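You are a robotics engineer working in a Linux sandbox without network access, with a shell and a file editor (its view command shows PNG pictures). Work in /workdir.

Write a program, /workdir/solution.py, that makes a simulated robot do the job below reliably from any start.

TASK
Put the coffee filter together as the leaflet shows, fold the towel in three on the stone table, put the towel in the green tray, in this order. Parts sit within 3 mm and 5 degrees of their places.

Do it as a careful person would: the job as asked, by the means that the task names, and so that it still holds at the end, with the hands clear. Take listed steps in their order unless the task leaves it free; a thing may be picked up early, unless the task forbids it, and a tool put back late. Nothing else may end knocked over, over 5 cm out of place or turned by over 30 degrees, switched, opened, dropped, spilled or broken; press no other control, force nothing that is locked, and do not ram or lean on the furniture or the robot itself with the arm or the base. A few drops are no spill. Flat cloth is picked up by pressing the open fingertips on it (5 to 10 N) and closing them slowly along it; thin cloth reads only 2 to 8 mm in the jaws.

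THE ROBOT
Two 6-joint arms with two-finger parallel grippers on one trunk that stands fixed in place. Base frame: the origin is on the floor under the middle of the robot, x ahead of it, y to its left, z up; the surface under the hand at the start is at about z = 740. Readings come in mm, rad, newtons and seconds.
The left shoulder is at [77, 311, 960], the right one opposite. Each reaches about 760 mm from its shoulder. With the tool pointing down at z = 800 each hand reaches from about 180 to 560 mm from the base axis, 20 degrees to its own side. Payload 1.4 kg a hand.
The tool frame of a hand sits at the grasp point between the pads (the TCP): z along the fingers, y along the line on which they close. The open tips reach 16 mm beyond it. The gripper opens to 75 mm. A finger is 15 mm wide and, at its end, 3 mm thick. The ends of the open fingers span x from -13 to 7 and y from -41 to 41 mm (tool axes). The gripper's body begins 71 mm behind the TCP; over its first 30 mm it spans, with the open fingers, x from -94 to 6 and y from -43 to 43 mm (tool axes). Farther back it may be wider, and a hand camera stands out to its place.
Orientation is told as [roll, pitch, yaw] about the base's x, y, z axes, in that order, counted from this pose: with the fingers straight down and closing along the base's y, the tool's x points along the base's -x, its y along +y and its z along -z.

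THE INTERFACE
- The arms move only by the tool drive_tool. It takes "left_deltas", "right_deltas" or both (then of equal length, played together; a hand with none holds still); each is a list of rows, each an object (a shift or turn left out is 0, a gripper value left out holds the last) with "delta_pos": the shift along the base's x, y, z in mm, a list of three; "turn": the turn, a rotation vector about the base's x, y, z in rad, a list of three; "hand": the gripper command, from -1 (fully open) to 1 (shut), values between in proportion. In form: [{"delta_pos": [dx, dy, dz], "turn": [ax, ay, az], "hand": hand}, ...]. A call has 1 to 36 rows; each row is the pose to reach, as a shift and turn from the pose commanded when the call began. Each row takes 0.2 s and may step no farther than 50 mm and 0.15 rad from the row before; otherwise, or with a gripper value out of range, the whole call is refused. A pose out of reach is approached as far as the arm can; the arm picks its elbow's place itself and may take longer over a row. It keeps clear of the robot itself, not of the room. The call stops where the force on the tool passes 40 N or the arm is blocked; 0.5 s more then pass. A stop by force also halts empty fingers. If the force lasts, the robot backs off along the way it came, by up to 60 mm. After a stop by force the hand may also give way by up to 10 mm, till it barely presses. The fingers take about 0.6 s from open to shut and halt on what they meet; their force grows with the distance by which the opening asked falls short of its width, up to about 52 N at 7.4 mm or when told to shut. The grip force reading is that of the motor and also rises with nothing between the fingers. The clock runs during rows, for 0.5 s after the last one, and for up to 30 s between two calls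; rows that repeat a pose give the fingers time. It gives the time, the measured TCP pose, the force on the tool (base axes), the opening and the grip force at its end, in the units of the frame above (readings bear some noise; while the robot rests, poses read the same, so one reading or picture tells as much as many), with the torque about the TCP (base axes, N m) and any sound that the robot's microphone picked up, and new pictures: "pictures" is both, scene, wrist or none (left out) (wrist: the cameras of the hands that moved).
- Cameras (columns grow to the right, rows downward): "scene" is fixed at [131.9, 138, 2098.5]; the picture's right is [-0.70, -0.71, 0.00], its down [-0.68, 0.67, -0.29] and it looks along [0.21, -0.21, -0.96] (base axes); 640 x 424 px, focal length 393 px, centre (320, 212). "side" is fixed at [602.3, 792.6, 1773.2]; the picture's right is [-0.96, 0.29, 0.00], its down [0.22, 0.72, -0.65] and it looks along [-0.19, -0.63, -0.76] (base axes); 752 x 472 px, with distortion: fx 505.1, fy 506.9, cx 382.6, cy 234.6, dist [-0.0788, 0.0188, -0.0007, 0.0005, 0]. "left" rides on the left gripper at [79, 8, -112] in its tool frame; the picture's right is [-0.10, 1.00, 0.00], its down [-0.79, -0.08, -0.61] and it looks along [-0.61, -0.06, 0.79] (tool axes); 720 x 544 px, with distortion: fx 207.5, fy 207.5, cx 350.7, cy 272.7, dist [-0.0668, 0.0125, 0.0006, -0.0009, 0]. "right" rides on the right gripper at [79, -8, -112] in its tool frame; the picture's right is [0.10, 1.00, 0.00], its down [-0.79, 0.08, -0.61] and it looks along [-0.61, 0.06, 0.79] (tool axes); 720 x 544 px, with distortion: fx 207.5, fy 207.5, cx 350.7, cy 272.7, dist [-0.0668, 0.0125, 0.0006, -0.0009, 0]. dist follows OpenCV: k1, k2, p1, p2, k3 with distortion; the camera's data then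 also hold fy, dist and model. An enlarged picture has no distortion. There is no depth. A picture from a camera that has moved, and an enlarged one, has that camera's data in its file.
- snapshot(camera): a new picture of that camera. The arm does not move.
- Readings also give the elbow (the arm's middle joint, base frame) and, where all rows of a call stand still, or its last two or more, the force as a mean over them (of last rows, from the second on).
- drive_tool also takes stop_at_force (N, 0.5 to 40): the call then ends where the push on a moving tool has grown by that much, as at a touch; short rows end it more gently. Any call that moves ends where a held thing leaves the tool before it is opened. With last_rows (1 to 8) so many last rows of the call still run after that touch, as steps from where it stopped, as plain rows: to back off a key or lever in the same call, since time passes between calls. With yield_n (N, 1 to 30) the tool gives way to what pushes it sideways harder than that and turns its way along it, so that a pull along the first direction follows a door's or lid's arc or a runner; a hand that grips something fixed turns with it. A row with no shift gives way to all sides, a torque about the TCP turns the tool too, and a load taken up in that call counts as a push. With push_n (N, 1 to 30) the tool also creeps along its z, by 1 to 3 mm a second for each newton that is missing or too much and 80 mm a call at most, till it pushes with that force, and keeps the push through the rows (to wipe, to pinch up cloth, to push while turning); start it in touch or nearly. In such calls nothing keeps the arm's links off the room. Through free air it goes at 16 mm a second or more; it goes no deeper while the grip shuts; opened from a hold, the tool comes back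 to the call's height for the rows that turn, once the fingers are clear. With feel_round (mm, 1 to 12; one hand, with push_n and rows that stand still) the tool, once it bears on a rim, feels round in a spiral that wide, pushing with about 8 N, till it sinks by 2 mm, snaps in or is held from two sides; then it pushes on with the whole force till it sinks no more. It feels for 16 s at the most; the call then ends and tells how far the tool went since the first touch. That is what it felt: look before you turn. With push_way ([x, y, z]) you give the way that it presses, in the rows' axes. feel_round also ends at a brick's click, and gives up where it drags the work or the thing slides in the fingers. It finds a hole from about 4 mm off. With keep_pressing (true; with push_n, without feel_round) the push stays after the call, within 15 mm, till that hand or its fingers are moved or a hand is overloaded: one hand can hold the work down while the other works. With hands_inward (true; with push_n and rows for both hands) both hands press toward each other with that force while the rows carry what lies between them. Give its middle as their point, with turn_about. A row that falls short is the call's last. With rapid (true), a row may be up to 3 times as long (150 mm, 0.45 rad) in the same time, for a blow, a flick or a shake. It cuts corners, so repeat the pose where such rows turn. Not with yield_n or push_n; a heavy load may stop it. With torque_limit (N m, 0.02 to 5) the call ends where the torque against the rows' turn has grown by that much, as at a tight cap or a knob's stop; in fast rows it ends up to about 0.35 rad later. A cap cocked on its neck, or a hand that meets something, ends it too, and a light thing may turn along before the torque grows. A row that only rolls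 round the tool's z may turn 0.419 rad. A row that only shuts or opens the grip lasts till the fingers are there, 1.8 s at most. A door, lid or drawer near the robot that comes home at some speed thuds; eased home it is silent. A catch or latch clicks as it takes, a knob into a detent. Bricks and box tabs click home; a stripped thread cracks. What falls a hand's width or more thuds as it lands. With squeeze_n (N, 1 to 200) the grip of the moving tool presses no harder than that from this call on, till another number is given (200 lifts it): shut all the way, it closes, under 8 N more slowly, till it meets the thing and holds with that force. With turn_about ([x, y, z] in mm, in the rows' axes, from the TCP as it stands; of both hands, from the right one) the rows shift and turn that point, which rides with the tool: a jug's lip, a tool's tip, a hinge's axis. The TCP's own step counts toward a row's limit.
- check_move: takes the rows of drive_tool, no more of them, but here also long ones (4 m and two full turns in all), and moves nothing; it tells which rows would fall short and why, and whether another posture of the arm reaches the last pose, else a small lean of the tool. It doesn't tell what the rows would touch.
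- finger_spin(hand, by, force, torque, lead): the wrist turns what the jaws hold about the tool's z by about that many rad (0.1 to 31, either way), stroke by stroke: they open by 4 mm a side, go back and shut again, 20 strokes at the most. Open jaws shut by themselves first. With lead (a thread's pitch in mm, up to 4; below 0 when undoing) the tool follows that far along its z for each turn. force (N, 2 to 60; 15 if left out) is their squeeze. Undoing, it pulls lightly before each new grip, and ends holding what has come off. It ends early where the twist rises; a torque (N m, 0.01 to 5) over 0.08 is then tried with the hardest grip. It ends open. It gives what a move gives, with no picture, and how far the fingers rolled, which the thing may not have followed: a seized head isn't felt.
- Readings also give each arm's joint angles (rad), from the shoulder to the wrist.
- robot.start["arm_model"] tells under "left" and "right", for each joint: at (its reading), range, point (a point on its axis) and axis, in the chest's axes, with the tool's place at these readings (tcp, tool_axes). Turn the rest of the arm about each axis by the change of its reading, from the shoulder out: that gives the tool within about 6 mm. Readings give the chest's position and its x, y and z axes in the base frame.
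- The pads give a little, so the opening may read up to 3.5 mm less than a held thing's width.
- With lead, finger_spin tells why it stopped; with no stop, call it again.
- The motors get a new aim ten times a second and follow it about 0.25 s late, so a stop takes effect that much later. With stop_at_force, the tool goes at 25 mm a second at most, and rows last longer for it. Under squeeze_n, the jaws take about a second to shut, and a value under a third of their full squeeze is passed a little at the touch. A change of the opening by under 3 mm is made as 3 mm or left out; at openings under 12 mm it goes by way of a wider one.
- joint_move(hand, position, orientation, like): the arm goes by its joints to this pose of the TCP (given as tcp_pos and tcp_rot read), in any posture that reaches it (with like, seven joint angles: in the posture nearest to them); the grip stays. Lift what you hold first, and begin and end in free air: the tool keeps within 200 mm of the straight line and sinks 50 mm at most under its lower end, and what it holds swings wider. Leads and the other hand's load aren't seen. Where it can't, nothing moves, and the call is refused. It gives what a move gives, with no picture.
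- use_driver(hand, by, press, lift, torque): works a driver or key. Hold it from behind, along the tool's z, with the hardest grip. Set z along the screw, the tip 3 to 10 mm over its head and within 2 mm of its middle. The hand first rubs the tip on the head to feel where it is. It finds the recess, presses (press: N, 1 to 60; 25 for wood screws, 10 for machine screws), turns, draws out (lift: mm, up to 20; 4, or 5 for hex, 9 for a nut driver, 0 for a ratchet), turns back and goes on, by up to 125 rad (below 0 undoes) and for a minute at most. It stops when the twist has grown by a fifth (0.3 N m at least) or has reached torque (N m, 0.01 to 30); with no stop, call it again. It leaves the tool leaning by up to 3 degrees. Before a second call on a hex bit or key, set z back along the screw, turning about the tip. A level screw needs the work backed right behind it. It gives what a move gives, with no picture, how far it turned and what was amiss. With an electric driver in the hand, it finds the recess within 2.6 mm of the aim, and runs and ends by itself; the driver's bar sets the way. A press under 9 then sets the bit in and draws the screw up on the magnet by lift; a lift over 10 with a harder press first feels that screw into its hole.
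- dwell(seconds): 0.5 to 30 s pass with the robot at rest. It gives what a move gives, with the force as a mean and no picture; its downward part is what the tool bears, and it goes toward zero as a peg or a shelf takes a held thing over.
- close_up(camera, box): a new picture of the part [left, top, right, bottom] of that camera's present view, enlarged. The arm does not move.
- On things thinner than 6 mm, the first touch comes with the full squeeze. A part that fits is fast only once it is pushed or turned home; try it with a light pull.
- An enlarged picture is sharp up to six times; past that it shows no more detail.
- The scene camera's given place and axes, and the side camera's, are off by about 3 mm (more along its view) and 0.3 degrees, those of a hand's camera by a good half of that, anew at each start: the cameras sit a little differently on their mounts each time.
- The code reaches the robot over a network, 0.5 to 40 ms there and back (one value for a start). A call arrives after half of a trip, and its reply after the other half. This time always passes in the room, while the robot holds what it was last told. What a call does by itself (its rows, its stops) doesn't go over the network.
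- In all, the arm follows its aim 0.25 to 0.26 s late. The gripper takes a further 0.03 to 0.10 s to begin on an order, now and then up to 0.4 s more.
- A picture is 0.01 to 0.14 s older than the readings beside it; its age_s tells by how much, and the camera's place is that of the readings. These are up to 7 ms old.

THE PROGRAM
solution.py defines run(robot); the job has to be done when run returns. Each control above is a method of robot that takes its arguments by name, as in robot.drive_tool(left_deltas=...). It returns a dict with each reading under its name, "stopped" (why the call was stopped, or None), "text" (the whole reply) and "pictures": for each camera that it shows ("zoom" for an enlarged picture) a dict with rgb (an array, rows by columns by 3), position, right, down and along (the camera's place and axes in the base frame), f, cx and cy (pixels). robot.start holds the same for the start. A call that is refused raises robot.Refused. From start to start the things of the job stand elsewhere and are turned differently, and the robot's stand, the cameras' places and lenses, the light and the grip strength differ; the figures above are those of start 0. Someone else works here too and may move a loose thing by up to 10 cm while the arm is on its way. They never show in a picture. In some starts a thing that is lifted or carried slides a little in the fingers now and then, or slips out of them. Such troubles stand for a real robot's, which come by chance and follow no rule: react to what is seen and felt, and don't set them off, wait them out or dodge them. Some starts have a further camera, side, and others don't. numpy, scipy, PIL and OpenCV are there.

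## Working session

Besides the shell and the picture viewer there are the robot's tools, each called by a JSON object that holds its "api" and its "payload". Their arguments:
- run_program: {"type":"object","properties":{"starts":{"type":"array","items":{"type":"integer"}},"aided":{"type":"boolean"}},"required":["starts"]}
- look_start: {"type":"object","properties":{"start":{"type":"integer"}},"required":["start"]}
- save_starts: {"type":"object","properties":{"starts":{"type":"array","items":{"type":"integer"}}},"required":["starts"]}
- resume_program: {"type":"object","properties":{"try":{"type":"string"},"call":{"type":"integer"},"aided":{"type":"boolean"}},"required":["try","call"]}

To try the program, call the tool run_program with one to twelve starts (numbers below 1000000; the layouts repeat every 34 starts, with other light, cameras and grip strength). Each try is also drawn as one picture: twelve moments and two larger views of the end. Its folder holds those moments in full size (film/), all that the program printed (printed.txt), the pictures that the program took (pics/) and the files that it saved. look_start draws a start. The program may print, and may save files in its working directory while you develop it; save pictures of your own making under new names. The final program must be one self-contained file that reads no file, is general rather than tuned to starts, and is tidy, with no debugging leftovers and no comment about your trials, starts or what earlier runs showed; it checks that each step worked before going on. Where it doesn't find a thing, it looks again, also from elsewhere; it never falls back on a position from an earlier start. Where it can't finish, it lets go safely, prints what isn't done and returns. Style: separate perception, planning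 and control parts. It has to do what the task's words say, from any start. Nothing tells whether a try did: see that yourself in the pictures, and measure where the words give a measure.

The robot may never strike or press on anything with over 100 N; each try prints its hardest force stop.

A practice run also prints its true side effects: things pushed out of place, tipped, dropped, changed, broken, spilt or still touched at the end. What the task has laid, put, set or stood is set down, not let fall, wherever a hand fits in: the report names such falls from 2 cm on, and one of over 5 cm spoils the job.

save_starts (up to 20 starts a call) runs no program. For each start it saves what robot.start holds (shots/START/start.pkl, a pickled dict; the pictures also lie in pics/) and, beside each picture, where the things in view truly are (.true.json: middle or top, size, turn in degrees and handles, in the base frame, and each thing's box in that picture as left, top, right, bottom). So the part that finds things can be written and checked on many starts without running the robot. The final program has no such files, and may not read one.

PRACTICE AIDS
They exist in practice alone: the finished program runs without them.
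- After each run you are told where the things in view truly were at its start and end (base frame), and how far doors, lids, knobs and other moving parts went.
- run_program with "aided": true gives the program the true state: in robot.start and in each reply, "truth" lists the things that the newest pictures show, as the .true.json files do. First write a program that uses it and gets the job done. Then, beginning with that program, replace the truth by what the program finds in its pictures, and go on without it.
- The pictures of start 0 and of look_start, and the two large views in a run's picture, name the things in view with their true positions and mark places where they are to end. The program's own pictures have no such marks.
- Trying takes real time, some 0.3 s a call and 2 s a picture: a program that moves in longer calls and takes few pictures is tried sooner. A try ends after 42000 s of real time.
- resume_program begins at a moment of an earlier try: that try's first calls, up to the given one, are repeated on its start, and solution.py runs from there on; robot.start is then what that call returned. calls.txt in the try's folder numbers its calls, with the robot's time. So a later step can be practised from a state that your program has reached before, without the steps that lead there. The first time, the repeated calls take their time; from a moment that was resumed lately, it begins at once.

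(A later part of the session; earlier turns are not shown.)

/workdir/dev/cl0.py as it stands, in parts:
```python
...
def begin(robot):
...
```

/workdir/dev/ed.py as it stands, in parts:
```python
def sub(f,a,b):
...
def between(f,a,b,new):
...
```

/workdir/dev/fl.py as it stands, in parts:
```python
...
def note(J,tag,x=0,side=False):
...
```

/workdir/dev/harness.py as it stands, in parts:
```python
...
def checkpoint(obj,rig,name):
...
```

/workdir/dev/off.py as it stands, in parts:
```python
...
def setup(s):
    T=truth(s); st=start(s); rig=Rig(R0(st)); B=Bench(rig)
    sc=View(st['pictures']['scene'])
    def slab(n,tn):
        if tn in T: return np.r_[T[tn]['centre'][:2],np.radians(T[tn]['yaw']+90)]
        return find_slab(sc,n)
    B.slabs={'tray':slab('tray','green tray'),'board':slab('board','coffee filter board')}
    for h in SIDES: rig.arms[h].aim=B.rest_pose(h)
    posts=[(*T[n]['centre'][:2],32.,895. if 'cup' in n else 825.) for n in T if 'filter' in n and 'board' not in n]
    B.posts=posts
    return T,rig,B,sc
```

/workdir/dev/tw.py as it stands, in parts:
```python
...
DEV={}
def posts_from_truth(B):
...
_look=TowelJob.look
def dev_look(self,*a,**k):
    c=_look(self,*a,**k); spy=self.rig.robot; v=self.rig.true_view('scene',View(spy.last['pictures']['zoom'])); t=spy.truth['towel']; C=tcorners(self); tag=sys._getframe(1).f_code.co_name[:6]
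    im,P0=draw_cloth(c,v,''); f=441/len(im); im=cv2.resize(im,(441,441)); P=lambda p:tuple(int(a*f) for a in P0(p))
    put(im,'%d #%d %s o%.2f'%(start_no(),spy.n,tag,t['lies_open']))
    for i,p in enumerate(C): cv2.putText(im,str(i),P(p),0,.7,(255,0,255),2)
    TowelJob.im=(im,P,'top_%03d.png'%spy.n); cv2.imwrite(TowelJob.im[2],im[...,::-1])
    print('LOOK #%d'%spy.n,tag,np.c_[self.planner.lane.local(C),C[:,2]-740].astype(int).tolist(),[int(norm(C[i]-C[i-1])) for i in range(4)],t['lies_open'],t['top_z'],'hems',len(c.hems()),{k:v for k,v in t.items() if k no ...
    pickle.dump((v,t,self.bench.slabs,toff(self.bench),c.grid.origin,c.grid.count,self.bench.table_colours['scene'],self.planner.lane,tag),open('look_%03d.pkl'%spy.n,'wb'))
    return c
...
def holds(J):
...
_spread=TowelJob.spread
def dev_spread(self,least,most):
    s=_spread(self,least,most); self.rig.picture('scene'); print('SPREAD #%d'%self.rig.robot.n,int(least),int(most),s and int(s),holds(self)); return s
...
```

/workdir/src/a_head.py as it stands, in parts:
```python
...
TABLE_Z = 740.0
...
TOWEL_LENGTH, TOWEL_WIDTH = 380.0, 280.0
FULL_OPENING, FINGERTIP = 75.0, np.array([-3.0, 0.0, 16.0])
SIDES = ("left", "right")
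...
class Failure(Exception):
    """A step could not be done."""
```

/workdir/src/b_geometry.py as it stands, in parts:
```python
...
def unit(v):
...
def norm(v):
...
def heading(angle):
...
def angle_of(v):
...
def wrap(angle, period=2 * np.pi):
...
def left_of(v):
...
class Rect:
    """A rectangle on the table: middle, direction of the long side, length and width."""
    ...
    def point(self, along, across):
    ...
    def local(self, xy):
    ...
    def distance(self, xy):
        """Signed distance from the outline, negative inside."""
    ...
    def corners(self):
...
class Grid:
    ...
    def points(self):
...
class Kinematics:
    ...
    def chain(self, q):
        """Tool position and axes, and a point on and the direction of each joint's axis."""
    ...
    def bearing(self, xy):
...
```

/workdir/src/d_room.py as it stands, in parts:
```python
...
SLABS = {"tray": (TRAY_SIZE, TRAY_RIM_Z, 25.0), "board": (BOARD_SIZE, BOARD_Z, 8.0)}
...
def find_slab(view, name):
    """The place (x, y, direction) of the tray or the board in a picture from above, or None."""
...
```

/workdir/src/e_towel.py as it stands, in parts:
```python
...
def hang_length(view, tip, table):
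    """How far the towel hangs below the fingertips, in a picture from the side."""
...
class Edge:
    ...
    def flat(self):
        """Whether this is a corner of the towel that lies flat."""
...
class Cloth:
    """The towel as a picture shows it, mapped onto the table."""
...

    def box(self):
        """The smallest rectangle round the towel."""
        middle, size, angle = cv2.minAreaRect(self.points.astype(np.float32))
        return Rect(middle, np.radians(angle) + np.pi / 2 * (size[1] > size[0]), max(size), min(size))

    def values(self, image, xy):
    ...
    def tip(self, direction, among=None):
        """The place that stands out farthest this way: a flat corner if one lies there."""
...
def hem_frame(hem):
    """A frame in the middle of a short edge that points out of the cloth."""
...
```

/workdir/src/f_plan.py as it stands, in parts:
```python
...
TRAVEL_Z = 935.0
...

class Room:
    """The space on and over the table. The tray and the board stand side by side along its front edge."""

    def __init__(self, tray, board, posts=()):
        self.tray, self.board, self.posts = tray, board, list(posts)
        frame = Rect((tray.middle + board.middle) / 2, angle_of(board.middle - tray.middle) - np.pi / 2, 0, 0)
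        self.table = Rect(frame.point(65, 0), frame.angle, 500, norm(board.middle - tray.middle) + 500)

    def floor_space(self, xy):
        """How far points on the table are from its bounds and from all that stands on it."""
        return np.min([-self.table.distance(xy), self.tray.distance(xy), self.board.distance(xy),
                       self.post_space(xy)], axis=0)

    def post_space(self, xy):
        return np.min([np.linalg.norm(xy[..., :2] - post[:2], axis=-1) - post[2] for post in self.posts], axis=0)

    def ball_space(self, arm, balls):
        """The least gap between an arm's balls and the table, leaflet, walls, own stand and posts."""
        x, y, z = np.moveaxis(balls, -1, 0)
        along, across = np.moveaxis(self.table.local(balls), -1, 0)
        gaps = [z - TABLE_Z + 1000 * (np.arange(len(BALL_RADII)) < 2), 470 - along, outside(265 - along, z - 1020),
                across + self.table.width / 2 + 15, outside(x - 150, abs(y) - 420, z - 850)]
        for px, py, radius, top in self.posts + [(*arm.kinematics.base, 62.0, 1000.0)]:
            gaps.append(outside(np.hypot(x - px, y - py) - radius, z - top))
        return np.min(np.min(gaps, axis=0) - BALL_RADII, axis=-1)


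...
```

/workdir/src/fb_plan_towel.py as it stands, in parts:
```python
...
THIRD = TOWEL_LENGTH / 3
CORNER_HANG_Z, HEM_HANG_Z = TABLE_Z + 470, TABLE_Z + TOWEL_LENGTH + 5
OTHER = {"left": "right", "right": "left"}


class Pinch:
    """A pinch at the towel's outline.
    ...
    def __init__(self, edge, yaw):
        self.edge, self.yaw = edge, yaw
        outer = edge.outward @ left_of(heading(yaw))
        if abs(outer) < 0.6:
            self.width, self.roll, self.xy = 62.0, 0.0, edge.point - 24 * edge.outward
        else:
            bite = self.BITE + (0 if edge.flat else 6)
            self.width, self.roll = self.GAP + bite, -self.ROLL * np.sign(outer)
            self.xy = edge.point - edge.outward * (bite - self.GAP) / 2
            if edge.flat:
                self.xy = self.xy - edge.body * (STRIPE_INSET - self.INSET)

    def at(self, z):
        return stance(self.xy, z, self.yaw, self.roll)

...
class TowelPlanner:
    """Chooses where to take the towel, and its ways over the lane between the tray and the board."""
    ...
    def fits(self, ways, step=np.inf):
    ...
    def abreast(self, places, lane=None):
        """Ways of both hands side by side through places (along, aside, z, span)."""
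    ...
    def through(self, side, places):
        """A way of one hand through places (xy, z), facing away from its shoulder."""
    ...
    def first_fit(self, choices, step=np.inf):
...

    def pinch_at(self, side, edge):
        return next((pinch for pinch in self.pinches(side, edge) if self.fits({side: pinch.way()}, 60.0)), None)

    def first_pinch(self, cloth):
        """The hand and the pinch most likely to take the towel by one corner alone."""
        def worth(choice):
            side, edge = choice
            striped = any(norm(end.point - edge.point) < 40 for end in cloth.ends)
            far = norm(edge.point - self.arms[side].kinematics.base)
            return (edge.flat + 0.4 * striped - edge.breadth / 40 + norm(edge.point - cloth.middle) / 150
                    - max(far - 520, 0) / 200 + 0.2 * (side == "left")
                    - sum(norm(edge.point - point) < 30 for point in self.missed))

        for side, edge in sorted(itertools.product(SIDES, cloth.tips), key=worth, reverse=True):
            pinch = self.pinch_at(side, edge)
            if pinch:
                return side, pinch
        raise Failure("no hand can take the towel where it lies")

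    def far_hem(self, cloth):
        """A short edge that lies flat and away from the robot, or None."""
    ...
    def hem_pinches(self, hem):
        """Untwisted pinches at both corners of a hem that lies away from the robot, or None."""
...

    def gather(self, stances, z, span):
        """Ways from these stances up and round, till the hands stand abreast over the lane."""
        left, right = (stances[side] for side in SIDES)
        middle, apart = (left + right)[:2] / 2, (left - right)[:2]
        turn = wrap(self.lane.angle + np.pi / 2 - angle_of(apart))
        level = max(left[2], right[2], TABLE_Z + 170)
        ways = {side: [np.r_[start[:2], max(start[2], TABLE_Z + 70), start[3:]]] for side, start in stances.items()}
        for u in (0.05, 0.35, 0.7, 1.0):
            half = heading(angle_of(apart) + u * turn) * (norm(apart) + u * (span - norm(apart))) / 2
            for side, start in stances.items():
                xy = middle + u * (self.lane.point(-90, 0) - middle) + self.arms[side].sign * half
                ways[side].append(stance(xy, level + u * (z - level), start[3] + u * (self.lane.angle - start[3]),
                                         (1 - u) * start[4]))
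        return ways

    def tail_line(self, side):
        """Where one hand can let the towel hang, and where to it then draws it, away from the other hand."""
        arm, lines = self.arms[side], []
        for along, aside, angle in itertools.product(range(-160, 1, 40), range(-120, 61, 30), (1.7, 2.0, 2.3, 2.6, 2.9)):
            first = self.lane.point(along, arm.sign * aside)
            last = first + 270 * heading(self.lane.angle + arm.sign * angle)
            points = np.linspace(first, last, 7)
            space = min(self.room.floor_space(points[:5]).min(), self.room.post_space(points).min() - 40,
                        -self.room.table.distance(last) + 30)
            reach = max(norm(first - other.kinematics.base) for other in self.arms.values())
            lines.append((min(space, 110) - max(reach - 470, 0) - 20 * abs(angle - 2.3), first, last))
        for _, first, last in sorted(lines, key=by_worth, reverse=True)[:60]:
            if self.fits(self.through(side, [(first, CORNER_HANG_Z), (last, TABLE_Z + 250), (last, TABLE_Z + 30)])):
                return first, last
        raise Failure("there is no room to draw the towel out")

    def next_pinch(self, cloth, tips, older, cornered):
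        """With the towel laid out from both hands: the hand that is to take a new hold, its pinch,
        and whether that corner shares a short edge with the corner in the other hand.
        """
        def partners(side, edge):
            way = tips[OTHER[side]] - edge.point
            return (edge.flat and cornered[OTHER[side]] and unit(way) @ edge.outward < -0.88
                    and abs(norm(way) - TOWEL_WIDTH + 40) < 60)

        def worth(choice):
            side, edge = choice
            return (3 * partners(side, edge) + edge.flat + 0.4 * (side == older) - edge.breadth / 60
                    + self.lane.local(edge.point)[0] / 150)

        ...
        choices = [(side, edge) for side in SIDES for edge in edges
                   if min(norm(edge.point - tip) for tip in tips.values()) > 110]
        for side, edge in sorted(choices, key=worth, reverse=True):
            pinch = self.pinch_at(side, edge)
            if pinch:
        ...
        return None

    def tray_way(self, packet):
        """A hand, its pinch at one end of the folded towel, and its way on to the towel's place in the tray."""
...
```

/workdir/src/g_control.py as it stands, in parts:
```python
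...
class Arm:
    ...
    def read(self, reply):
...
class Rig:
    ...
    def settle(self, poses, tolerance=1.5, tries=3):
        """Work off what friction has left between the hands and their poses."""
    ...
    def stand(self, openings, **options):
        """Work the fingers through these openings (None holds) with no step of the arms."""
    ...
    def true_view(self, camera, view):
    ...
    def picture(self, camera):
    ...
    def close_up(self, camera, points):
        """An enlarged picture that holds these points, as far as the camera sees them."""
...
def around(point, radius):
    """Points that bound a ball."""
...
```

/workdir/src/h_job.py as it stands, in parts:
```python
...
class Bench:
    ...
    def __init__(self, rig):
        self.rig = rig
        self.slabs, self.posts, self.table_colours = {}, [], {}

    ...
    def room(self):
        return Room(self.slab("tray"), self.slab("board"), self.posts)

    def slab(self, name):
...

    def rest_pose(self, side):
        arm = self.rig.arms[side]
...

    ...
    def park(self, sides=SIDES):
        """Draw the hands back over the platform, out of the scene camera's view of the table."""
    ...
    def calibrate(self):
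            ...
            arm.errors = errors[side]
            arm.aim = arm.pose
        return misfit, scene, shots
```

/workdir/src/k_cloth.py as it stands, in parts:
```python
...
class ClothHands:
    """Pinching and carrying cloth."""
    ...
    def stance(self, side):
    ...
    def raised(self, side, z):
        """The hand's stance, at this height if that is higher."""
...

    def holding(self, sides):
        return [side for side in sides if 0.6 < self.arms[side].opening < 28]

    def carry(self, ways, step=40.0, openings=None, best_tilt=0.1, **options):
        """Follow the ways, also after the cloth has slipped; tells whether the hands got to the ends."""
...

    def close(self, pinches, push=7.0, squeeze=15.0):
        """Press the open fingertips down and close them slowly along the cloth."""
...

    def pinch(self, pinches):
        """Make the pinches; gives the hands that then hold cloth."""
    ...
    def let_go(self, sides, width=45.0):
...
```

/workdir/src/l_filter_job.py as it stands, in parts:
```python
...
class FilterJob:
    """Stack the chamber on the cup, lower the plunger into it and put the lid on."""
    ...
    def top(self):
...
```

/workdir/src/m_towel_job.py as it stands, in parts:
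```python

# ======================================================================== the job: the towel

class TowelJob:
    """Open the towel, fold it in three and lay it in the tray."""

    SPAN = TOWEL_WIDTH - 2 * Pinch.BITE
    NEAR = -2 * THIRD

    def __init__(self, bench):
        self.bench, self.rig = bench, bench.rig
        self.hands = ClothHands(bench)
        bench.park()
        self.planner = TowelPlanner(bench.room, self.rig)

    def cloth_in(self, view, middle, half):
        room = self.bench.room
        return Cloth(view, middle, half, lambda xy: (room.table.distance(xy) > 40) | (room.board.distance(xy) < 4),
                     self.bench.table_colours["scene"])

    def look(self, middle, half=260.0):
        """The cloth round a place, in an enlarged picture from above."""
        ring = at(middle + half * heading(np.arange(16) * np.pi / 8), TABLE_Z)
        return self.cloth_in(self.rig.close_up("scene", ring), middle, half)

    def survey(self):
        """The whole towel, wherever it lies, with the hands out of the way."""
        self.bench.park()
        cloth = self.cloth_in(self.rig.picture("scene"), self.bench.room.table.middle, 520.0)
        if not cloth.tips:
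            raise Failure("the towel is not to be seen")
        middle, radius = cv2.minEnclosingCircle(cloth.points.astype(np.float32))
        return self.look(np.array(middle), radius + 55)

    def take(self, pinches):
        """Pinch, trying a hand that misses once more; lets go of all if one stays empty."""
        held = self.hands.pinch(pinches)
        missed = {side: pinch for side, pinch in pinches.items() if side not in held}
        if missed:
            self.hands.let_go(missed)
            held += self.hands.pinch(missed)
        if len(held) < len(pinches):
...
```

```bash
cd /workdir/dev && python3 - <<'E'
from ed import *
# ---- room: table frame fixed at calibration
between('f_plan.py','class Room:','    def floor_space','''def table_frame(tray, board):
    """The part of the table that may be used. The tray and the board stand side by side along its front edge."""
    frame = Rect((tray.middle + board.middle) / 2, angle_of(board.middle - tray.middle) - np.pi / 2, 0, 0)
    return Rect(frame.point(65, 0), frame.angle, 500, norm(board.middle - tray.middle) + 500)


class Room:
    """The space on and over the table. Posts are what stands up from it: x, y, radius and top."""

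    def __init__(self, table, tray, board, posts):
        self.table, self.tray, self.board, self.posts = table, tray, board, list(posts)

''')
sub('h_job.py','return Room(self.slab("tray"), self.slab("board"), self.posts)','return Room(self.table, self.slab("tray"), self.slab("board"), self.posts)')
sub('h_job.py','self.slabs, self.posts, self.table_colours = {}, [], {}','self.table, self.slabs, self.posts, self.table_colours = None, {}, [], {}')
sub('h_job.py','''            arm.aim = arm.pose
''','''            arm.aim = arm.pose
        self.table = table_frame(self.slab("tray"), self.slab("board"))
''')
sub('h_job.py','''    def rest_pose(''','''    def find_again(self, view):
        """Follow the tray and the board to where a scene picture shows them; tells whether one has moved."""
        moved = False
        for name in SLABS:
            place = find_slab(view, name)
            if place is not None and self.slab(name).distance(Rect(place[:2], place[2], *SLABS[name][0]).corners()).max() > 5:
                self.slabs[name], moved = place, True
        return moved

    def rest_pose(''')
sub('/workdir/dev/off.py','    for h in SIDES: rig','    B.table=table_frame(B.slab("tray"),B.slab("board"))\n    for h in SIDES: rig')
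sub('k_cloth.py','''    def holding(self, sides):''','''    def tension(self):
        """The pull between the hands, as the swing joints feel it, which have the least friction."""
        swings = {side: left_of(heading(arm.kinematics.bearing(self.tip(side)))) for side, arm in self.arms.items()}
        shares = np.array([swings[side] @ unit(self.tip(OTHER[side]) - self.tip(side))[:2] for side in SIDES])
        return shares @ [swings[side] @ self.arms[side].force[:2] for side in SIDES] / (shares @ shares)

    def holding(self, sides=SIDES):''')
between('k_cloth.py','    def close(','    def pinch(','''    def press(self, widths, squeeze):
        """Press the fingertips down while the fingers go through these openings."""
        for _ in range(4):
            self.rig.stand(widths, push_n=7.0, push_way=[0, 0, -1], squeeze_n=squeeze)
            if not self.rig.cut_short:
                break
            widths = {side: [0.0, 0.0] for side in widths}

    def close(self, pinches):
        """Close the fingers slowly along the cloth, and harder where it has not yet folded up between them."""
        self.rig.settle({side: self.arms[side].aim for side in pinches}, 2.0, 1)
        self.press({side: [pinch.width] * 3 + list(np.linspace(pinch.width, 0, 8)[1:])
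                    for side, pinch in pinches.items()}, 15.0)
        stiff = [side for side in pinches if self.arms[side].opening > 8]
        if stiff:
            self.press({side: [0.0] * 2 for side in stiff}, 32.0)

''')
sub('fb_plan_towel.py','edge.point - 24 * edge.outward','edge.point - 28 * edge.outward')
sub('fb_plan_towel.py','''    def at(self, z):''','''    def deeper(self):
        """The pinch for another try, farther into the cloth."""
        other = copy.copy(self)
        other.xy = self.xy - (4 if self.edge.flat else 12) * self.edge.outward
        return other

    def at(self, z):''')
between('fb_plan_towel.py','    def pinch_at(','    def first_pinch(','''    def pinch_at(self, side, edge, other=None):
        """The best pinch at an edge, or None. With the other hand's stance, one from which both can lift."""
        for pinch in self.pinches(side, edge):
            if self.fits({side: pinch.way()}, 60.0) and (other is None or any(
                    map(self.fits, self.gathers({side: pinch.at(TABLE_Z), OTHER[side]: other}, HEM_HANG_Z, 215)))):
                return pinch
        return None

''')
between('fb_plan_towel.py','    def gather(','    def tail_line(','''    def gathers(self, stances, z, span):
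        """Ways from these stances up and round till the hands stand abreast; they differ in when the hands turn."""
        left, right = (stances[side] for side in SIDES)
        middle, apart = (left + right)[:2] / 2, (left - right)[:2]
        turn = wrap(self.lane.angle + np.pi / 2 - angle_of(apart))
        level = max(left[2], right[2], TABLE_Z + 170)
        shares = (0.0, 0.2, 0.4, 0.6, 0.8, 1.0)
        for aside, *timing in itertools.product((0, -40, 40), *[(1.0, 0.3, 3.0)] * 2):
            ways = {}
            for (side, start), power in zip(stances.items(), timing):
                ways[side] = [np.r_[start[:2], max(start[2], TABLE_Z + 70), start[3:]]]
                for u in shares:
                    half = heading(angle_of(apart) + u * turn) * (norm(apart) + u * u * (span - norm(apart))) / 2
                    xy = middle + u * (self.lane.point(-90, aside) - middle) + self.arms[side].sign * half
                    yaw = start[3] + u ** power * (self.lane.angle - start[3])
                    ways[side].append(stance(xy, level + u * (z - level), yaw, (1 - u) * start[4]))
            yield ways

    def lays(self, span):
        """Ways that lay the towel toward the robot from two holds this far apart."""
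        depth = hang_depth(span)
        for near, aside, far in itertools.product((NEAR, NEAR + 30, NEAR + 60), (0, -30, 30, -60), (45, 15, -15)):
            yield self.abreast([(far, aside, TABLE_Z + depth + 25, span), (far - 70, aside, TABLE_Z + depth - 25, span),
                                (near, aside, TABLE_Z + max(depth - 250, 50), span)])

    def lookouts(self, side, xy):
        """Places from which a free hand sees the table round a point."""
        arm = self.arms[side]
        for aside, back in ((40, 0), (80, 20), (120, 50), (160, 90), (200, 130)):
            spot = xy + arm.sign * aside * self.lane.across - back * heading(arm.kinematics.bearing(xy))
            yield self.through(side, [(spot, TRAVEL_Z)])

''')
sub('fb_plan_towel.py','''OTHER = {"left": "right", "right": "left"}
''','''NEAR = -2 * THIRD
OTHER = {"left": "right", "right": "left"}


def hang_depth(span):
    """How far the towel hangs from two corners held this far apart."""
    return min(TOWEL_LENGTH, TOWEL_LENGTH * TOWEL_WIDTH / (span + 45)) - 20
''')
sub('fb_plan_towel.py','def next_pinch(self, cloth, tips, older, cornered):','def next_pinch(self, cloth, stances, older, cornered):')
sub('fb_plan_towel.py','way = tips[OTHER[side]] - edge.point','way = stances[OTHER[side]][:2] - edge.point')
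sub('fb_plan_towel.py','min(norm(edge.point - tip) for tip in tips.values()) > 110','min(norm(edge.point - hold[:2]) for hold in stances.values()) > 110')
sub('fb_plan_towel.py','''            pinch = self.pinch_at(side, edge)
            if pinch:
                return side, pinch, partners(side, edge)
        return None''','''            pinch = self.pinch_at(side, edge, stances[OTHER[side]])
            if pinch:
                return side, pinch, partners(side, edge)
        raise Failure("no corner of the towel can be taken")''')
sub('fb_plan_towel.py','last = first + 270 *','last = first + 285 *')
open('/workdir/src/m_towel_job.py','w').write('''

# ======================================================================== the job: the towel

class TowelJob:
    """Open the towel, fold it in three and lay it in the tray.

    The towel is opened by going from hold to hold. Hung from one hand, its lowest point is a corner;
    laid from two corners, it shows the others; laid from the corners of a short edge, it lies flat.
    """

    SPAN = TOWEL_WIDTH - 2 * Pinch.BITE

    def __init__(self, bench):
        self.bench, self.rig = bench, bench.rig
        self.hands = ClothHands(bench)
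        self.planner = TowelPlanner(bench.room, self.rig)
        self.folds, self.older, self.cornered = 0, None, {}
        self.spans, self.by_hem, self.lays = (0.0, 0.0), False, 0

    def run(self):
        troubles = []
        for _ in range(45):
            held = self.hands.holding()
            try:
                if (self.from_table, self.from_one_hand, self.from_both_hands)[len(held)]():
                    return
            except Failure as trouble:
                troubles.append(trouble)
                if len(troubles) > 8:
                    raise
                self.put_down()
        raise Failure("the towel does not come to lie right")

    # ---- looking

    def cloth_in(self, camera, view, middle, half):
        room = self.bench.room
        return Cloth(view, middle, half, lambda xy: (room.table.distance(xy) > 40) | (room.board.distance(xy) < 4),
                     self.bench.table_colours[camera])

    def look(self, camera, middle, half):
        """The cloth round a place, in an enlarged picture."""
        ring = at(middle + half * heading(np.arange(16) * np.pi / 8), TABLE_Z)
        return self.cloth_in(camera, self.rig.close_up(camera, ring), middle, half)

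    def survey(self):
        """The whole towel, wherever it lies, with the hands out of the way."""
        self.bench.park()
        view = self.rig.picture("scene")
        if self.bench.find_again(view):
            self.planner = TowelPlanner(self.bench.room, self.rig)
        cloth = self.cloth_in("scene", view, self.bench.table.middle, 520.0)
        if not cloth.tips:
            raise Failure("the towel is not to be seen")
        middle, radius = cv2.minEnclosingCircle(cloth.points.astype(np.float32))
        return self.look("scene", np.array(middle), radius + 65)

    # ---- handling

    def go(self, choices, step=40.0, **options):
        """Follow the first of these ways that is clear."""
        self.hands.carry(self.planner.first_fit(choices, step), step, **options)

    def take(self, pinches):
        """Pinch, trying a hand that misses once more; lets go of all if one stays empty."""
        held = self.hands.pinch(pinches)
        missed = {side: pinch.deeper() for side, pinch in pinches.items() if side not in held}
        if missed:
            self.hands.let_go(missed)
            held += self.hands.pinch(missed)
        for side, pinch in pinches.items():
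            self.older, self.cornered[side] = OTHER[side], pinch.edge.flat or pinch.edge.breadth < 36
            if side not in held:
                self.planner.missed.append(pinch.edge.point)
        if len(held) < len(pinches):
            self.hands.let_go(pinches)
        self.by_hem, self.lays = False, 0
        return len(held) == len(pinches)

    def both_hold(self):
        return len(self.hands.holding()) == 2

    def put_down(self):
        """Lower what the hands still hold to the table and let go."""
        sides = self.hands.holding()
        if sides:
            middle = np.mean([self.hands.tip(side)[:2] for side in sides], axis=0)
            ways = ({side: [self.hands.stance(side) * [1, 1, 0, 1, 1]
                            + stance(share * (self.planner.lane.point(-130, 0) - middle), TABLE_Z + height, 0)]
                     for side in sides} for height in (25, 70, 140) for share in (1.0, 0.6, 0.3, 0.0))
            way = next((way for way in ways if self.planner.fits(way, 40.0)), None)
            if way:
                self.hands.carry(way)
            self.hands.let_go(sides)

    def spread(self):
        """Lift the towel with both hands, draw it taut and lay it toward the robot; gives the hands' span."""
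        planner, hands = self.planner, self.hands
        span, most = self.spans
        z = TABLE_Z + hang_depth(span) + 30
        self.go(planner.gathers({side: hands.stance(side) for side in SIDES}, z, max(span - 30, min(span, 215))))
        along, aside = planner.lane.local(hands.tip("left") / 2 + hands.tip("right") / 2)
        for span in np.linspace(span, most, int(np.ceil((most - span) / 28)) + 1):
            if not self.both_hold():
                return None
            way = planner.abreast([(along, aside, z, span)])
            if not planner.fits(way):
                break
            hands.carry(way)
            if hands.tension() > 3.5:
                break
        span = hands.span() - 5
        self.spans = (span, span)
        self.go(itertools.chain(planner.lays(span), planner.lays(max(span - 50, 215))))
        return span if self.both_hold() else None

    # ---- the next step, by how the towel is held

    def from_table(self):
        """Go on with the towel as it lies; tells whether the job is done."""
        planner, cloth = self.planner, self.survey()
        folds, self.folds = self.folds, 0
        hem = self.planner.far_hem(cloth)
        pinches = hem and planner.hem_pinches(hem)
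        if folds == 2 and cloth.is_folded():
            if self.bench.slab("tray").distance(cloth.points).max() < 0:
                return True
            self.into_tray(cloth)
        elif pinches and folds == 1 and cloth.has_first_fold(hem):
            self.second_fold(hem, pinches)
        elif pinches:
            self.by_hem, self.spans = self.take(pinches), (self.SPAN - 10, self.SPAN + 40)
        else:
            self.take(dict([planner.first_pinch(cloth)]))
        return False

    def from_one_hand(self):
        """Let the towel hang, lay its lower end out and take that with the other hand."""
        planner, hands = self.planner, self.hands
        side, = hands.holding()
        other = OTHER[side]
        self.bench.park([other])
        first, last = planner.tail_line(side)
        hands.carry({side: [hands.raised(side, TABLE_Z + 160)] + planner.through(side, [(first, CORNER_HANG_Z)])[side]})
        if not hands.holding([side]):
            return
        self.rig.stand({other: [0.0]})
        view = self.rig.close_up(other, around(hands.tip(side) - [0, 0, 300], 190))
        length = float(np.clip(hang_length(view, hands.tip(side), self.bench.table_colours[other]) - 20, 200, 430))
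        keep = length > 340
        hands.carry(planner.through(side, [(first, TABLE_Z + length + 25),
                                           (first + 0.3 * (last - first), TABLE_Z + length - 35),
                                           (last, TABLE_Z + max(length - 235, 30))] + [(last, TABLE_Z + 30)] * (not keep)))
        if not keep:
            hands.let_go([side])
            self.bench.park([side])
        spot = first + 0.15 * (last - first)
        self.go(planner.lookouts(other, spot), 45.0, openings={other: FULL_OPENING}, best_tilt=0.35)
        cloth = self.look(other, spot, 160.0)
        pinch = cloth.tips and planner.pinch_at(other, cloth.tip(unit(first - last)), hands.stance(side) if keep else None)
        if not pinch:
            raise Failure("the towel's lower end cannot be taken")
        self.take({other: pinch})
        self.spans = (length - 60, min(length + 40, 440))

    def from_both_hands(self):
        """Lay the towel out. Fold it if it lies flat; otherwise take a better corner."""
        span = self.spread()
        if span is None:
            return
        cloth = self.look("scene", self.planner.lane.point(-90, 0), 260.0)
        hem, self.lays = self.planner.far_hem(cloth), self.lays + 1
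        if hem and span < TOWEL_WIDTH:
            self.first_fold(hem, span)
        elif not self.by_hem or self.lays > 1:
            stances = {side: self.hands.stance(side) for side in SIDES}
            side, pinch, partners = self.planner.next_pinch(cloth, stances, self.older, self.cornered)
            self.hands.let_go([side])
            self.by_hem = self.take({side: pinch}) and partners
            self.spans = (205.0, 275.0) if partners else (max(self.hands.span() - 30, 205.0), 440.0)

    def first_fold(self, hem, span):
        """Turn the third that hangs from the hands back over the middle one."""
        end = -THIRD - Pinch.INSET - 12
        self.hands.carry(self.planner.abreast([(along, 0, z, span) for along, z in (
            (NEAR + 35, TABLE_Z + 85), (end - 35, TABLE_Z + 42), (end, TABLE_Z + 12))], hem_frame(hem)), 25.0)
        self.folds = 1 if self.both_hold() else 0
        self.hands.let_go(SIDES)

    def second_fold(self, hem, pinches):
        """Turn the far third toward the robot over the other two."""
        self.folds = 1
        if self.take(pinches):
            end = NEAR + Pinch.INSET + 15
            self.hands.carry(self.planner.abreast([(along, 0, z, self.SPAN) for along, z in (
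                (-Pinch.INSET - 18, TABLE_Z + 38), (-THIRD / 2 - 12, TABLE_Z + 78), (-THIRD, TABLE_Z + 96),
                (-1.45 * THIRD, TABLE_Z + 80), (end + 20, TABLE_Z + 45), (end, TABLE_Z + 15))], hem_frame(hem)), 25.0)
            self.folds = 2 if self.both_hold() else 0
            self.hands.let_go(SIDES)

    def into_tray(self, cloth):
        """Take the folded towel by one end and draw it down into the tray."""
        self.folds = 2
        side, pinch, way = self.planner.tray_way(cloth.box())
        if self.take({side: pinch}):
            self.hands.carry({side: way}, 25.0)
            self.hands.let_go([side], pinch.width)
''')
sub('e_towel.py','''    def box(self):''','''    def has_first_fold(self, hem):
        return True

    def is_folded(self):
        return True

    def box(self):''')
s=open('tw.py').read()
s=s.replace("def dev_look(self,*a,**k):\n    c=_look(self,*a,**k); spy=self.rig.robot; v=self.rig.true_view('scene',","def dev_look(self,camera,*a,**k):\n    c=_look(self,camera,*a,**k); spy=self.rig.robot; v=self.rig.true_view(camera,").replace("tag=sys._getframe(1).f_code.co_name[:6]","tag=sys._getframe(1).f_code.co_name.replace('from_','')[:4]+str(self.folds)").replace("self.bench.table_colours['scene'],self.planner.lane","self.bench.table_colours[camera],self.planner.lane")
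i=s.index('def dev_spread'); s=s[:i]+'''def dev_spread(self):
    a=self.spans; DEV['T']=[]; s=_spread(self); self.rig.picture('scene'); print('SPREAD #%d'%self.rig.robot.n,np.round(a),s and int(s),holds(self),DEV['T']); return s
TowelJob.spread=dev_spread
_ten=ClothHands.tension
def dev_ten(self):
    t=_ten(self); DEV['T'].append((int(self.span()),round(float(t),1))); return t
ClothHands.tension=dev_ten
_press=ClothHands.press
def dev_press(self,w,sq):
    if sq>20: print('STIFF',{h:self.arms[h].opening for h in w})
    _press(self,w,sq)
ClothHands.press=dev_press
_pd=TowelJob.put_down
def dev_pd(self):
    import traceback; e=sys.exc_info(); spy=self.rig.robot
    print('TROUBLE #%d'%spy.n,e[1],'>'.join(f.name for f in traceback.extract_tb(e[2]) if 'dev_' not in f.name))
    self.rig.robot=None; pickle.dump(self,open('trouble_%03d.pkl'%spy.n,'wb')); self.rig.robot=spy; _pd(self)
TowelJob.put_down=dev_pd
_sv=TowelJob.survey
def dev_sv(self):
    self.bench.park()
    if self.folds: checkpoint(self,self.rig,'f%d_%d'%(self.folds,self.rig.robot.n+1))
    if self.rig.robot.t>DEV.get('limit',1e9): raise SystemError('time')
    return _sv(self)
TowelJob.survey=dev_sv
'''
open('tw.py','w').write(s)
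E
cat > e18.py <<'E'
def first_only(self,hem):
    DEV['n1']=DEV.get('n1',0)+1; return DEV['n1']>1
Cloth.has_first_fold=first_only
def is_folded(self):
    DEV['n2']=DEV.get('n2',0)+1
    if DEV['n2']>1: raise SystemError('done')
    return True
Cloth.is_folded=is_folded
def run(robot):
    B=begin(robot); F=FD['J']=FilterJob(B)
    try: F.run()
    except Failure as e: print('FILTERFAIL',e); B.park(); B.rig.picture('scene'); posts_from_truth(B)
    note(F,'END'); B.park(); checkpoint(B,B.rig,'filter'); DEV['limit']=B.rig.robot.t+330
    J=DEV['J']=TowelJob(B); J.run()
E
python3 t19.py 0 1 2 && ./mk.sh harness.py cl0.py cl1.py fl.py tw.py e18.py
```

```text
0 [511. -70.] -0.04 401 [351. -64.] [326. 220.] [395.  24.] [ 266. -230.] right [ 494.88 -436.72 1049.     -1.45    0.  ] [ 239. -468.] 0.1s
1 [510. -34.] 0.03 408 [510. -34.] [231.  26.] [429.  -6.] [ 245. -224.] right [ 510.95 -442.3  1049.     -1.92    0.5 ] [ 269. -354.] 0.1s
2 [548. -32.] -0.03 414 [388. -27.] [205. 191.] [390.  33.] [ 345. -249.] right [ 536.79 -393.85 1049.     -1.62    0.25] [ 279. -380.] 0.1s
```

{"api": "run_program", "payload": {"starts": [0,1,2,3,7,12,17,26], "aided": true}}

```text
start 0: the program ran to its end; ended at 58 s after 48 calls; force stops 0; side effects: none; picture: runs/026_start0/film.png
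truly, at the start (base frame, mm): plain filter cup middle [513.0, 236.0, 777.0], turned -84.0 degrees; pierced filter chamber middle [397.0, 287.0, 779.0], turned 83.0 degrees; filter plunger middle [232.0, 169.0, 773.0], turned 129.0 degrees; filter lid middle [407.0, 206.0, 761.0], turned 90.0 degrees; towel middle [470.0, -72.0, 768.0], its own corners [[510.0, -87.0, 741.0], [473.0, -181.0, 741.0], [502.0, -144.0, 776.0], [420.0, -24.0, 743.0]], 16% lying open; stone table top [545.0, -100.0, 740.0], turned -90.0 degrees; towel tray top [346.0, -455.0, 744.0], turned -83.0 degrees; coffee filter board middle [372.0, 206.0, 744.0], turned -90.0 degrees; green tray middle [346.0, -455.0, 751.0], turned -83.0 degrees
truly, at the end (base frame, mm): plain filter cup middle [513.0, 236.0, 777.0], turned -84.0 degrees; pierced filter chamber middle [397.0, 287.0, 779.0], turned 83.0 degrees; filter plunger middle [232.0, 169.0, 773.0], turned 129.0 degrees; filter lid middle [407.0, 206.0, 761.0], turned 90.0 degrees; towel middle [470.0, -72.0, 768.0], its own corners [[510.0, -87.0, 741.0], [473.0, -181.0, 741.0], [502.0, -144.0, 776.0], [420.0, -24.0, 743.0]], 16% lying open; stone table top [545.0, -100.0, 740.0], turned -90.0 degrees; towel tray top [346.0, -455.0, 744.0], turned -83.0 degrees; green tray middle [346.0, -455.0, 751.0], turned -83.0 degrees; coffee filter board middle [372.0, 206.0, 744.0], turned -90.0 degrees

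start 1: the program ran to its end; ended at 57 s after 48 calls; force stops 0; side effects: none; picture: runs/026_start1/film.png
truly, at the start (base frame, mm): plain filter cup middle [474.0, 285.0, 777.0], turned 165.0 degrees; pierced filter chamber middle [317.0, 235.0, 782.0], turned 90.0 degrees; filter plunger middle [238.0, 181.0, 773.0], turned -36.0 degrees; filter lid middle [428.0, 164.0, 760.0], turned -167.0 degrees; towel middle [431.0, -143.0, 763.0], its own corners [[503.0, -146.0, 741.0], [474.0, -235.0, 741.0], [437.0, -254.0, 765.0], [358.0, -108.0, 741.0]], 23% lying open; stone table top [545.0, -100.0, 740.0], turned -90.0 degrees; towel tray top [370.0, -391.0, 744.0], turned -110.0 degrees; green tray middle [370.0, -391.0, 751.0], turned -110.0 degrees; coffee filter board middle [352.0, 235.0, 744.0], turned -90.0 degrees
truly, at the end (base frame, mm): plain filter cup middle [474.0, 285.0, 777.0], turned 165.0 degrees; pierced filter chamber middle [317.0, 235.0, 782.0], turned 90.0 degrees; filter plunger middle [238.0, 181.0, 773.0], turned -36.0 degrees; filter lid middle [428.0, 164.0, 760.0], turned -167.0 degrees; towel middle [431.0, -143.0, 763.0], its own corners [[503.0, -146.0, 741.0], [474.0, -235.0, 741.0], [437.0, -254.0, 765.0], [358.0, -108.0, 741.0]], 23% lying open; stone table top [545.0, -100.0, 740.0], turned -90.0 degrees; towel tray top [370.0, -391.0, 744.0], turned -110.0 degrees; green tray middle [370.0, -391.0, 751.0], turned -110.0 degrees; coffee filter board middle [352.0, 235.0, 744.0], turned -90.0 degrees

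start 2: the program ran to its end; ended at 58 s after 48 calls; force stops 0; side effects: none; picture: runs/026_start2/film.png
truly, at the start (base frame, mm): plain filter cup middle [568.0, 279.0, 775.0], turned -71.0 degrees; pierced filter chamber middle [372.0, 250.0, 782.0], turned 91.0 degrees; filter plunger middle [272.0, 287.0, 773.0], turned 126.0 degrees; filter lid middle [468.0, 203.0, 761.0], turned 41.0 degrees; towel middle [516.0, -14.0, 763.0], its own corners [[558.0, -32.0, 741.0], [512.0, -127.0, 741.0], [546.0, -94.0, 769.0], [583.0, 88.0, 741.0]], 22% lying open; stone table top [595.0, -50.0, 740.0], turned -90.0 degrees; towel tray top [387.0, -386.0, 744.0], turned -93.0 degrees; coffee filter board middle [407.0, 251.0, 744.0], turned -89.0 degrees; green tray middle [387.0, -386.0, 751.0], turned -93.0 degrees
truly, at the end (base frame, mm): plain filter cup middle [568.0, 279.0, 775.0], turned -71.0 degrees; pierced filter chamber middle [372.0, 250.0, 782.0], turned 91.0 degrees; filter plunger middle [272.0, 287.0, 773.0], turned 126.0 degrees; filter lid middle [468.0, 203.0, 761.0], turned 41.0 degrees; towel middle [516.0, -14.0, 763.0], its own corners [[558.0, -32.0, 741.0], [512.0, -127.0, 741.0], [546.0, -94.0, 769.0], [583.0, 88.0, 741.0]], 22% lying open; stone table top [595.0, -50.0, 740.0], turned -90.0 degrees; towel tray top [387.0, -386.0, 744.0], turned -93.0 degrees; green tray middle [387.0, -386.0, 751.0], turned -93.0 degrees; coffee filter board middle [407.0, 251.0, 744.0], turned -89.0 degrees

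start 3: the program ran to its end; ended at 58 s after 48 calls; force stops 0; side effects: none; picture: runs/026_start3/film.png
truly, at the start (base frame, mm): plain filter cup middle [529.0, 259.0, 777.0], turned 46.0 degrees; pierced filter chamber middle [270.0, 186.0, 778.0], turned 159.0 degrees; filter plunger middle [275.0, 320.0, 773.0], turned -148.0 degrees; filter lid middle [423.0, 205.0, 761.0], turned -79.0 degrees; towel middle [511.0, -59.0, 766.0], its own corners [[550.0, -69.0, 741.0], [499.0, -154.0, 741.0], [540.0, -127.0, 770.0], [462.0, 35.0, 741.0]], 17% lying open; stone table top [595.0, -50.0, 740.0], turned -90.0 degrees; towel tray top [417.0, -341.0, 744.0], turned -88.0 degrees; coffee filter board middle [402.0, 267.0, 744.0], turned -93.0 degrees; green tray middle [417.0, -341.0, 751.0], turned -88.0 degrees
truly, at the end (base frame, mm): plain filter cup middle [529.0, 259.0, 777.0], turned 46.0 degrees; pierced filter chamber middle [270.0, 186.0, 778.0], turned 159.0 degrees; filter plunger middle [275.0, 320.0, 773.0], turned -148.0 degrees; filter lid middle [423.0, 205.0, 761.0], turned -79.0 degrees; towel middle [511.0, -59.0, 766.0], its own corners [[550.0, -69.0, 741.0], [499.0, -154.0, 741.0], [540.0, -127.0, 770.0], [462.0, 35.0, 741.0]], 17% lying open; stone table top [595.0, -50.0, 740.0], turned -90.0 degrees; towel tray top [417.0, -341.0, 744.0], turned -88.0 degrees; green tray middle [417.0, -341.0, 751.0], turned -88.0 degrees; coffee filter board middle [402.0, 267.0, 744.0], turned -93.0 degrees

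start 7: the program ran to its end; ended at 58 s after 48 calls; force stops 0; side effects: none; picture: runs/026_start7/film.png
truly, at the start (base frame, mm): plain filter cup middle [532.0, 343.0, 777.0], turned 176.0 degrees; pierced filter chamber middle [377.0, 298.0, 779.0], turned 85.0 degrees; filter plunger middle [290.0, 422.0, 773.0], turned -11.0 degrees; filter lid middle [479.0, 430.0, 761.0], turned 159.0 degrees; towel middle [408.0, 105.0, 769.0], its own corners [[452.0, 114.0, 741.0], [429.0, 12.0, 741.0], [441.0, 10.0, 760.0], [335.0, 156.0, 749.0]], 16% lying open; stone table top [595.0, 50.0, 740.0], turned -90.0 degrees; towel tray top [413.0, -200.0, 744.0], turned -87.0 degrees; coffee filter board middle [406.0, 384.0, 744.0], turned -83.0 degrees; green tray middle [413.0, -200.0, 751.0], turned -87.0 degrees
truly, at the end (base frame, mm): plain filter cup middle [532.0, 343.0, 777.0], turned 176.0 degrees; pierced filter chamber middle [377.0, 298.0, 779.0], turned 85.0 degrees; filter plunger middle [290.0, 422.0, 773.0], turned -11.0 degrees; filter lid middle [479.0, 430.0, 761.0], turned 159.0 degrees; towel middle [408.0, 105.0, 769.0], its own corners [[452.0, 114.0, 741.0], [429.0, 12.0, 741.0], [441.0, 10.0, 760.0], [335.0, 156.0, 749.0]], 16% lying open; stone table top [595.0, 50.0, 740.0], turned -90.0 degrees; towel tray top [413.0, -200.0, 744.0], turned -87.0 degrees; coffee filter board middle [406.0, 384.0, 744.0], turned -83.0 degrees; green tray middle [413.0, -200.0, 751.0], turned -87.0 degrees

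start 12: the program ran to its end; ended at 57 s after 48 calls; force stops 0; side effects: none; picture: runs/026_start12/film.png
truly, at the start (base frame, mm): plain filter cup middle [502.0, 264.0, 777.0], turned 50.0 degrees; pierced filter chamber middle [341.0, 327.0, 782.0], turned 78.0 degrees; filter plunger middle [239.0, 368.0, 773.0], turned 149.0 degrees; filter lid middle [492.0, 373.0, 758.0], turned -17.0 degrees; towel middle [447.0, -10.0, 764.0], its own corners [[492.0, -22.0, 741.0], [464.0, -126.0, 741.0], [477.0, -89.0, 764.0], [478.0, 102.0, 741.0]], 21% lying open; stone table top [545.0, 0.0, 740.0], turned -90.0 degrees; towel tray top [337.0, -246.0, 744.0], turned -89.0 degrees; green tray middle [337.0, -246.0, 751.0], turned -89.0 degrees; coffee filter board middle [375.0, 320.0, 744.0], turned -102.0 degrees
truly, at the end (base frame, mm): plain filter cup middle [502.0, 264.0, 777.0], turned 50.0 degrees; pierced filter chamber middle [341.0, 327.0, 782.0], turned 78.0 degrees; filter plunger middle [239.0, 368.0, 773.0], turned 149.0 degrees; filter lid middle [492.0, 373.0, 758.0], turned -17.0 degrees; towel middle [447.0, -10.0, 764.0], its own corners [[492.0, -22.0, 741.0], [464.0, -126.0, 741.0], [477.0, -89.0, 764.0], [478.0, 102.0, 741.0]], 21% lying open; stone table top [545.0, 0.0, 740.0], turned -90.0 degrees; towel tray top [337.0, -246.0, 744.0], turned -89.0 degrees; green tray middle [337.0, -246.0, 751.0], turned -89.0 degrees; coffee filter board middle [375.0, 320.0, 744.0], turned -102.0 degrees

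start 17: the program ran to its end; ended at 58 s after 48 calls; force stops 0; side effects: none; picture: runs/026_start17/film.png
truly, at the start (base frame, mm): plain filter cup middle [533.0, 164.0, 776.0], turned -52.0 degrees; pierced filter chamber middle [339.0, 163.0, 782.0], turned 92.0 degrees; filter plunger middle [216.0, 98.0, 771.0], turned 155.0 degrees; filter lid middle [409.0, 165.0, 761.0], turned 92.0 degrees; towel middle [385.0, -124.0, 770.0], its own corners [[435.0, -132.0, 741.0], [400.0, -218.0, 741.0], [434.0, -193.0, 776.0], [354.0, -11.0, 741.0]], 16% lying open; stone table top [545.0, -150.0, 740.0], turned -90.0 degrees; towel tray top [376.0, -465.0, 744.0], turned -90.0 degrees; coffee filter board middle [374.0, 164.0, 744.0], turned -88.0 degrees; green tray middle [376.0, -465.0, 751.0], turned -90.0 degrees
truly, at the end (base frame, mm): plain filter cup middle [533.0, 164.0, 776.0], turned -52.0 degrees; pierced filter chamber middle [339.0, 163.0, 782.0], turned 92.0 degrees; filter plunger middle [216.0, 98.0, 771.0], turned 155.0 degrees; filter lid middle [409.0, 165.0, 761.0], turned 92.0 degrees; towel middle [385.0, -124.0, 770.0], its own corners [[435.0, -132.0, 741.0], [400.0, -218.0, 741.0], [434.0, -193.0, 776.0], [354.0, -11.0, 741.0]], 16% lying open; stone table top [545.0, -150.0, 740.0], turned -90.0 degrees; towel tray top [376.0, -465.0, 744.0], turned -90.0 degrees; green tray middle [376.0, -465.0, 751.0], turned -90.0 degrees; coffee filter board middle [374.0, 164.0, 744.0], turned -88.0 degrees

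start 26: the program ran to its end; ended at 57 s after 48 calls; force stops 0; side effects: none; picture: runs/026_start26/film.png
truly, at the start (base frame, mm): plain filter cup middle [471.0, 193.0, 775.0], turned 101.0 degrees; pierced filter chamber middle [300.0, 181.0, 780.0], turned -120.0 degrees; filter plunger middle [266.0, 315.0, 770.0], turned 42.0 degrees; filter lid middle [468.0, 271.0, 761.0], turned 94.0 degrees; towel middle [447.0, -4.0, 765.0], its own corners [[497.0, -13.0, 741.0], [463.0, -102.0, 741.0], [459.0, -91.0, 743.0], [472.0, 127.0, 741.0]], 20% lying open; stone table top [595.0, -50.0, 740.0], turned -90.0 degrees; towel tray top [384.0, -338.0, 744.0], turned -92.0 degrees; coffee filter board middle [433.0, 269.0, 744.0], turned -86.0 degrees; green tray middle [384.0, -338.0, 751.0], turned -92.0 degrees
truly, at the end (base frame, mm): plain filter cup middle [471.0, 193.0, 775.0], turned 101.0 degrees; pierced filter chamber middle [300.0, 181.0, 780.0], turned -120.0 degrees; filter plunger middle [266.0, 315.0, 770.0], turned 42.0 degrees; filter lid middle [468.0, 271.0, 761.0], turned 94.0 degrees; towel middle [447.0, -4.0, 765.0], its own corners [[497.0, -13.0, 741.0], [463.0, -102.0, 741.0], [459.0, -91.0, 743.0], [472.0, 127.0, 741.0]], 20% lying open; stone table top [595.0, -50.0, 740.0], turned -90.0 degrees; towel tray top [384.0, -338.0, 744.0], turned -92.0 degrees; green tray middle [384.0, -338.0, 751.0], turned -92.0 degrees; coffee filter board middle [433.0, 269.0, 744.0], turned -86.0 degrees
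```

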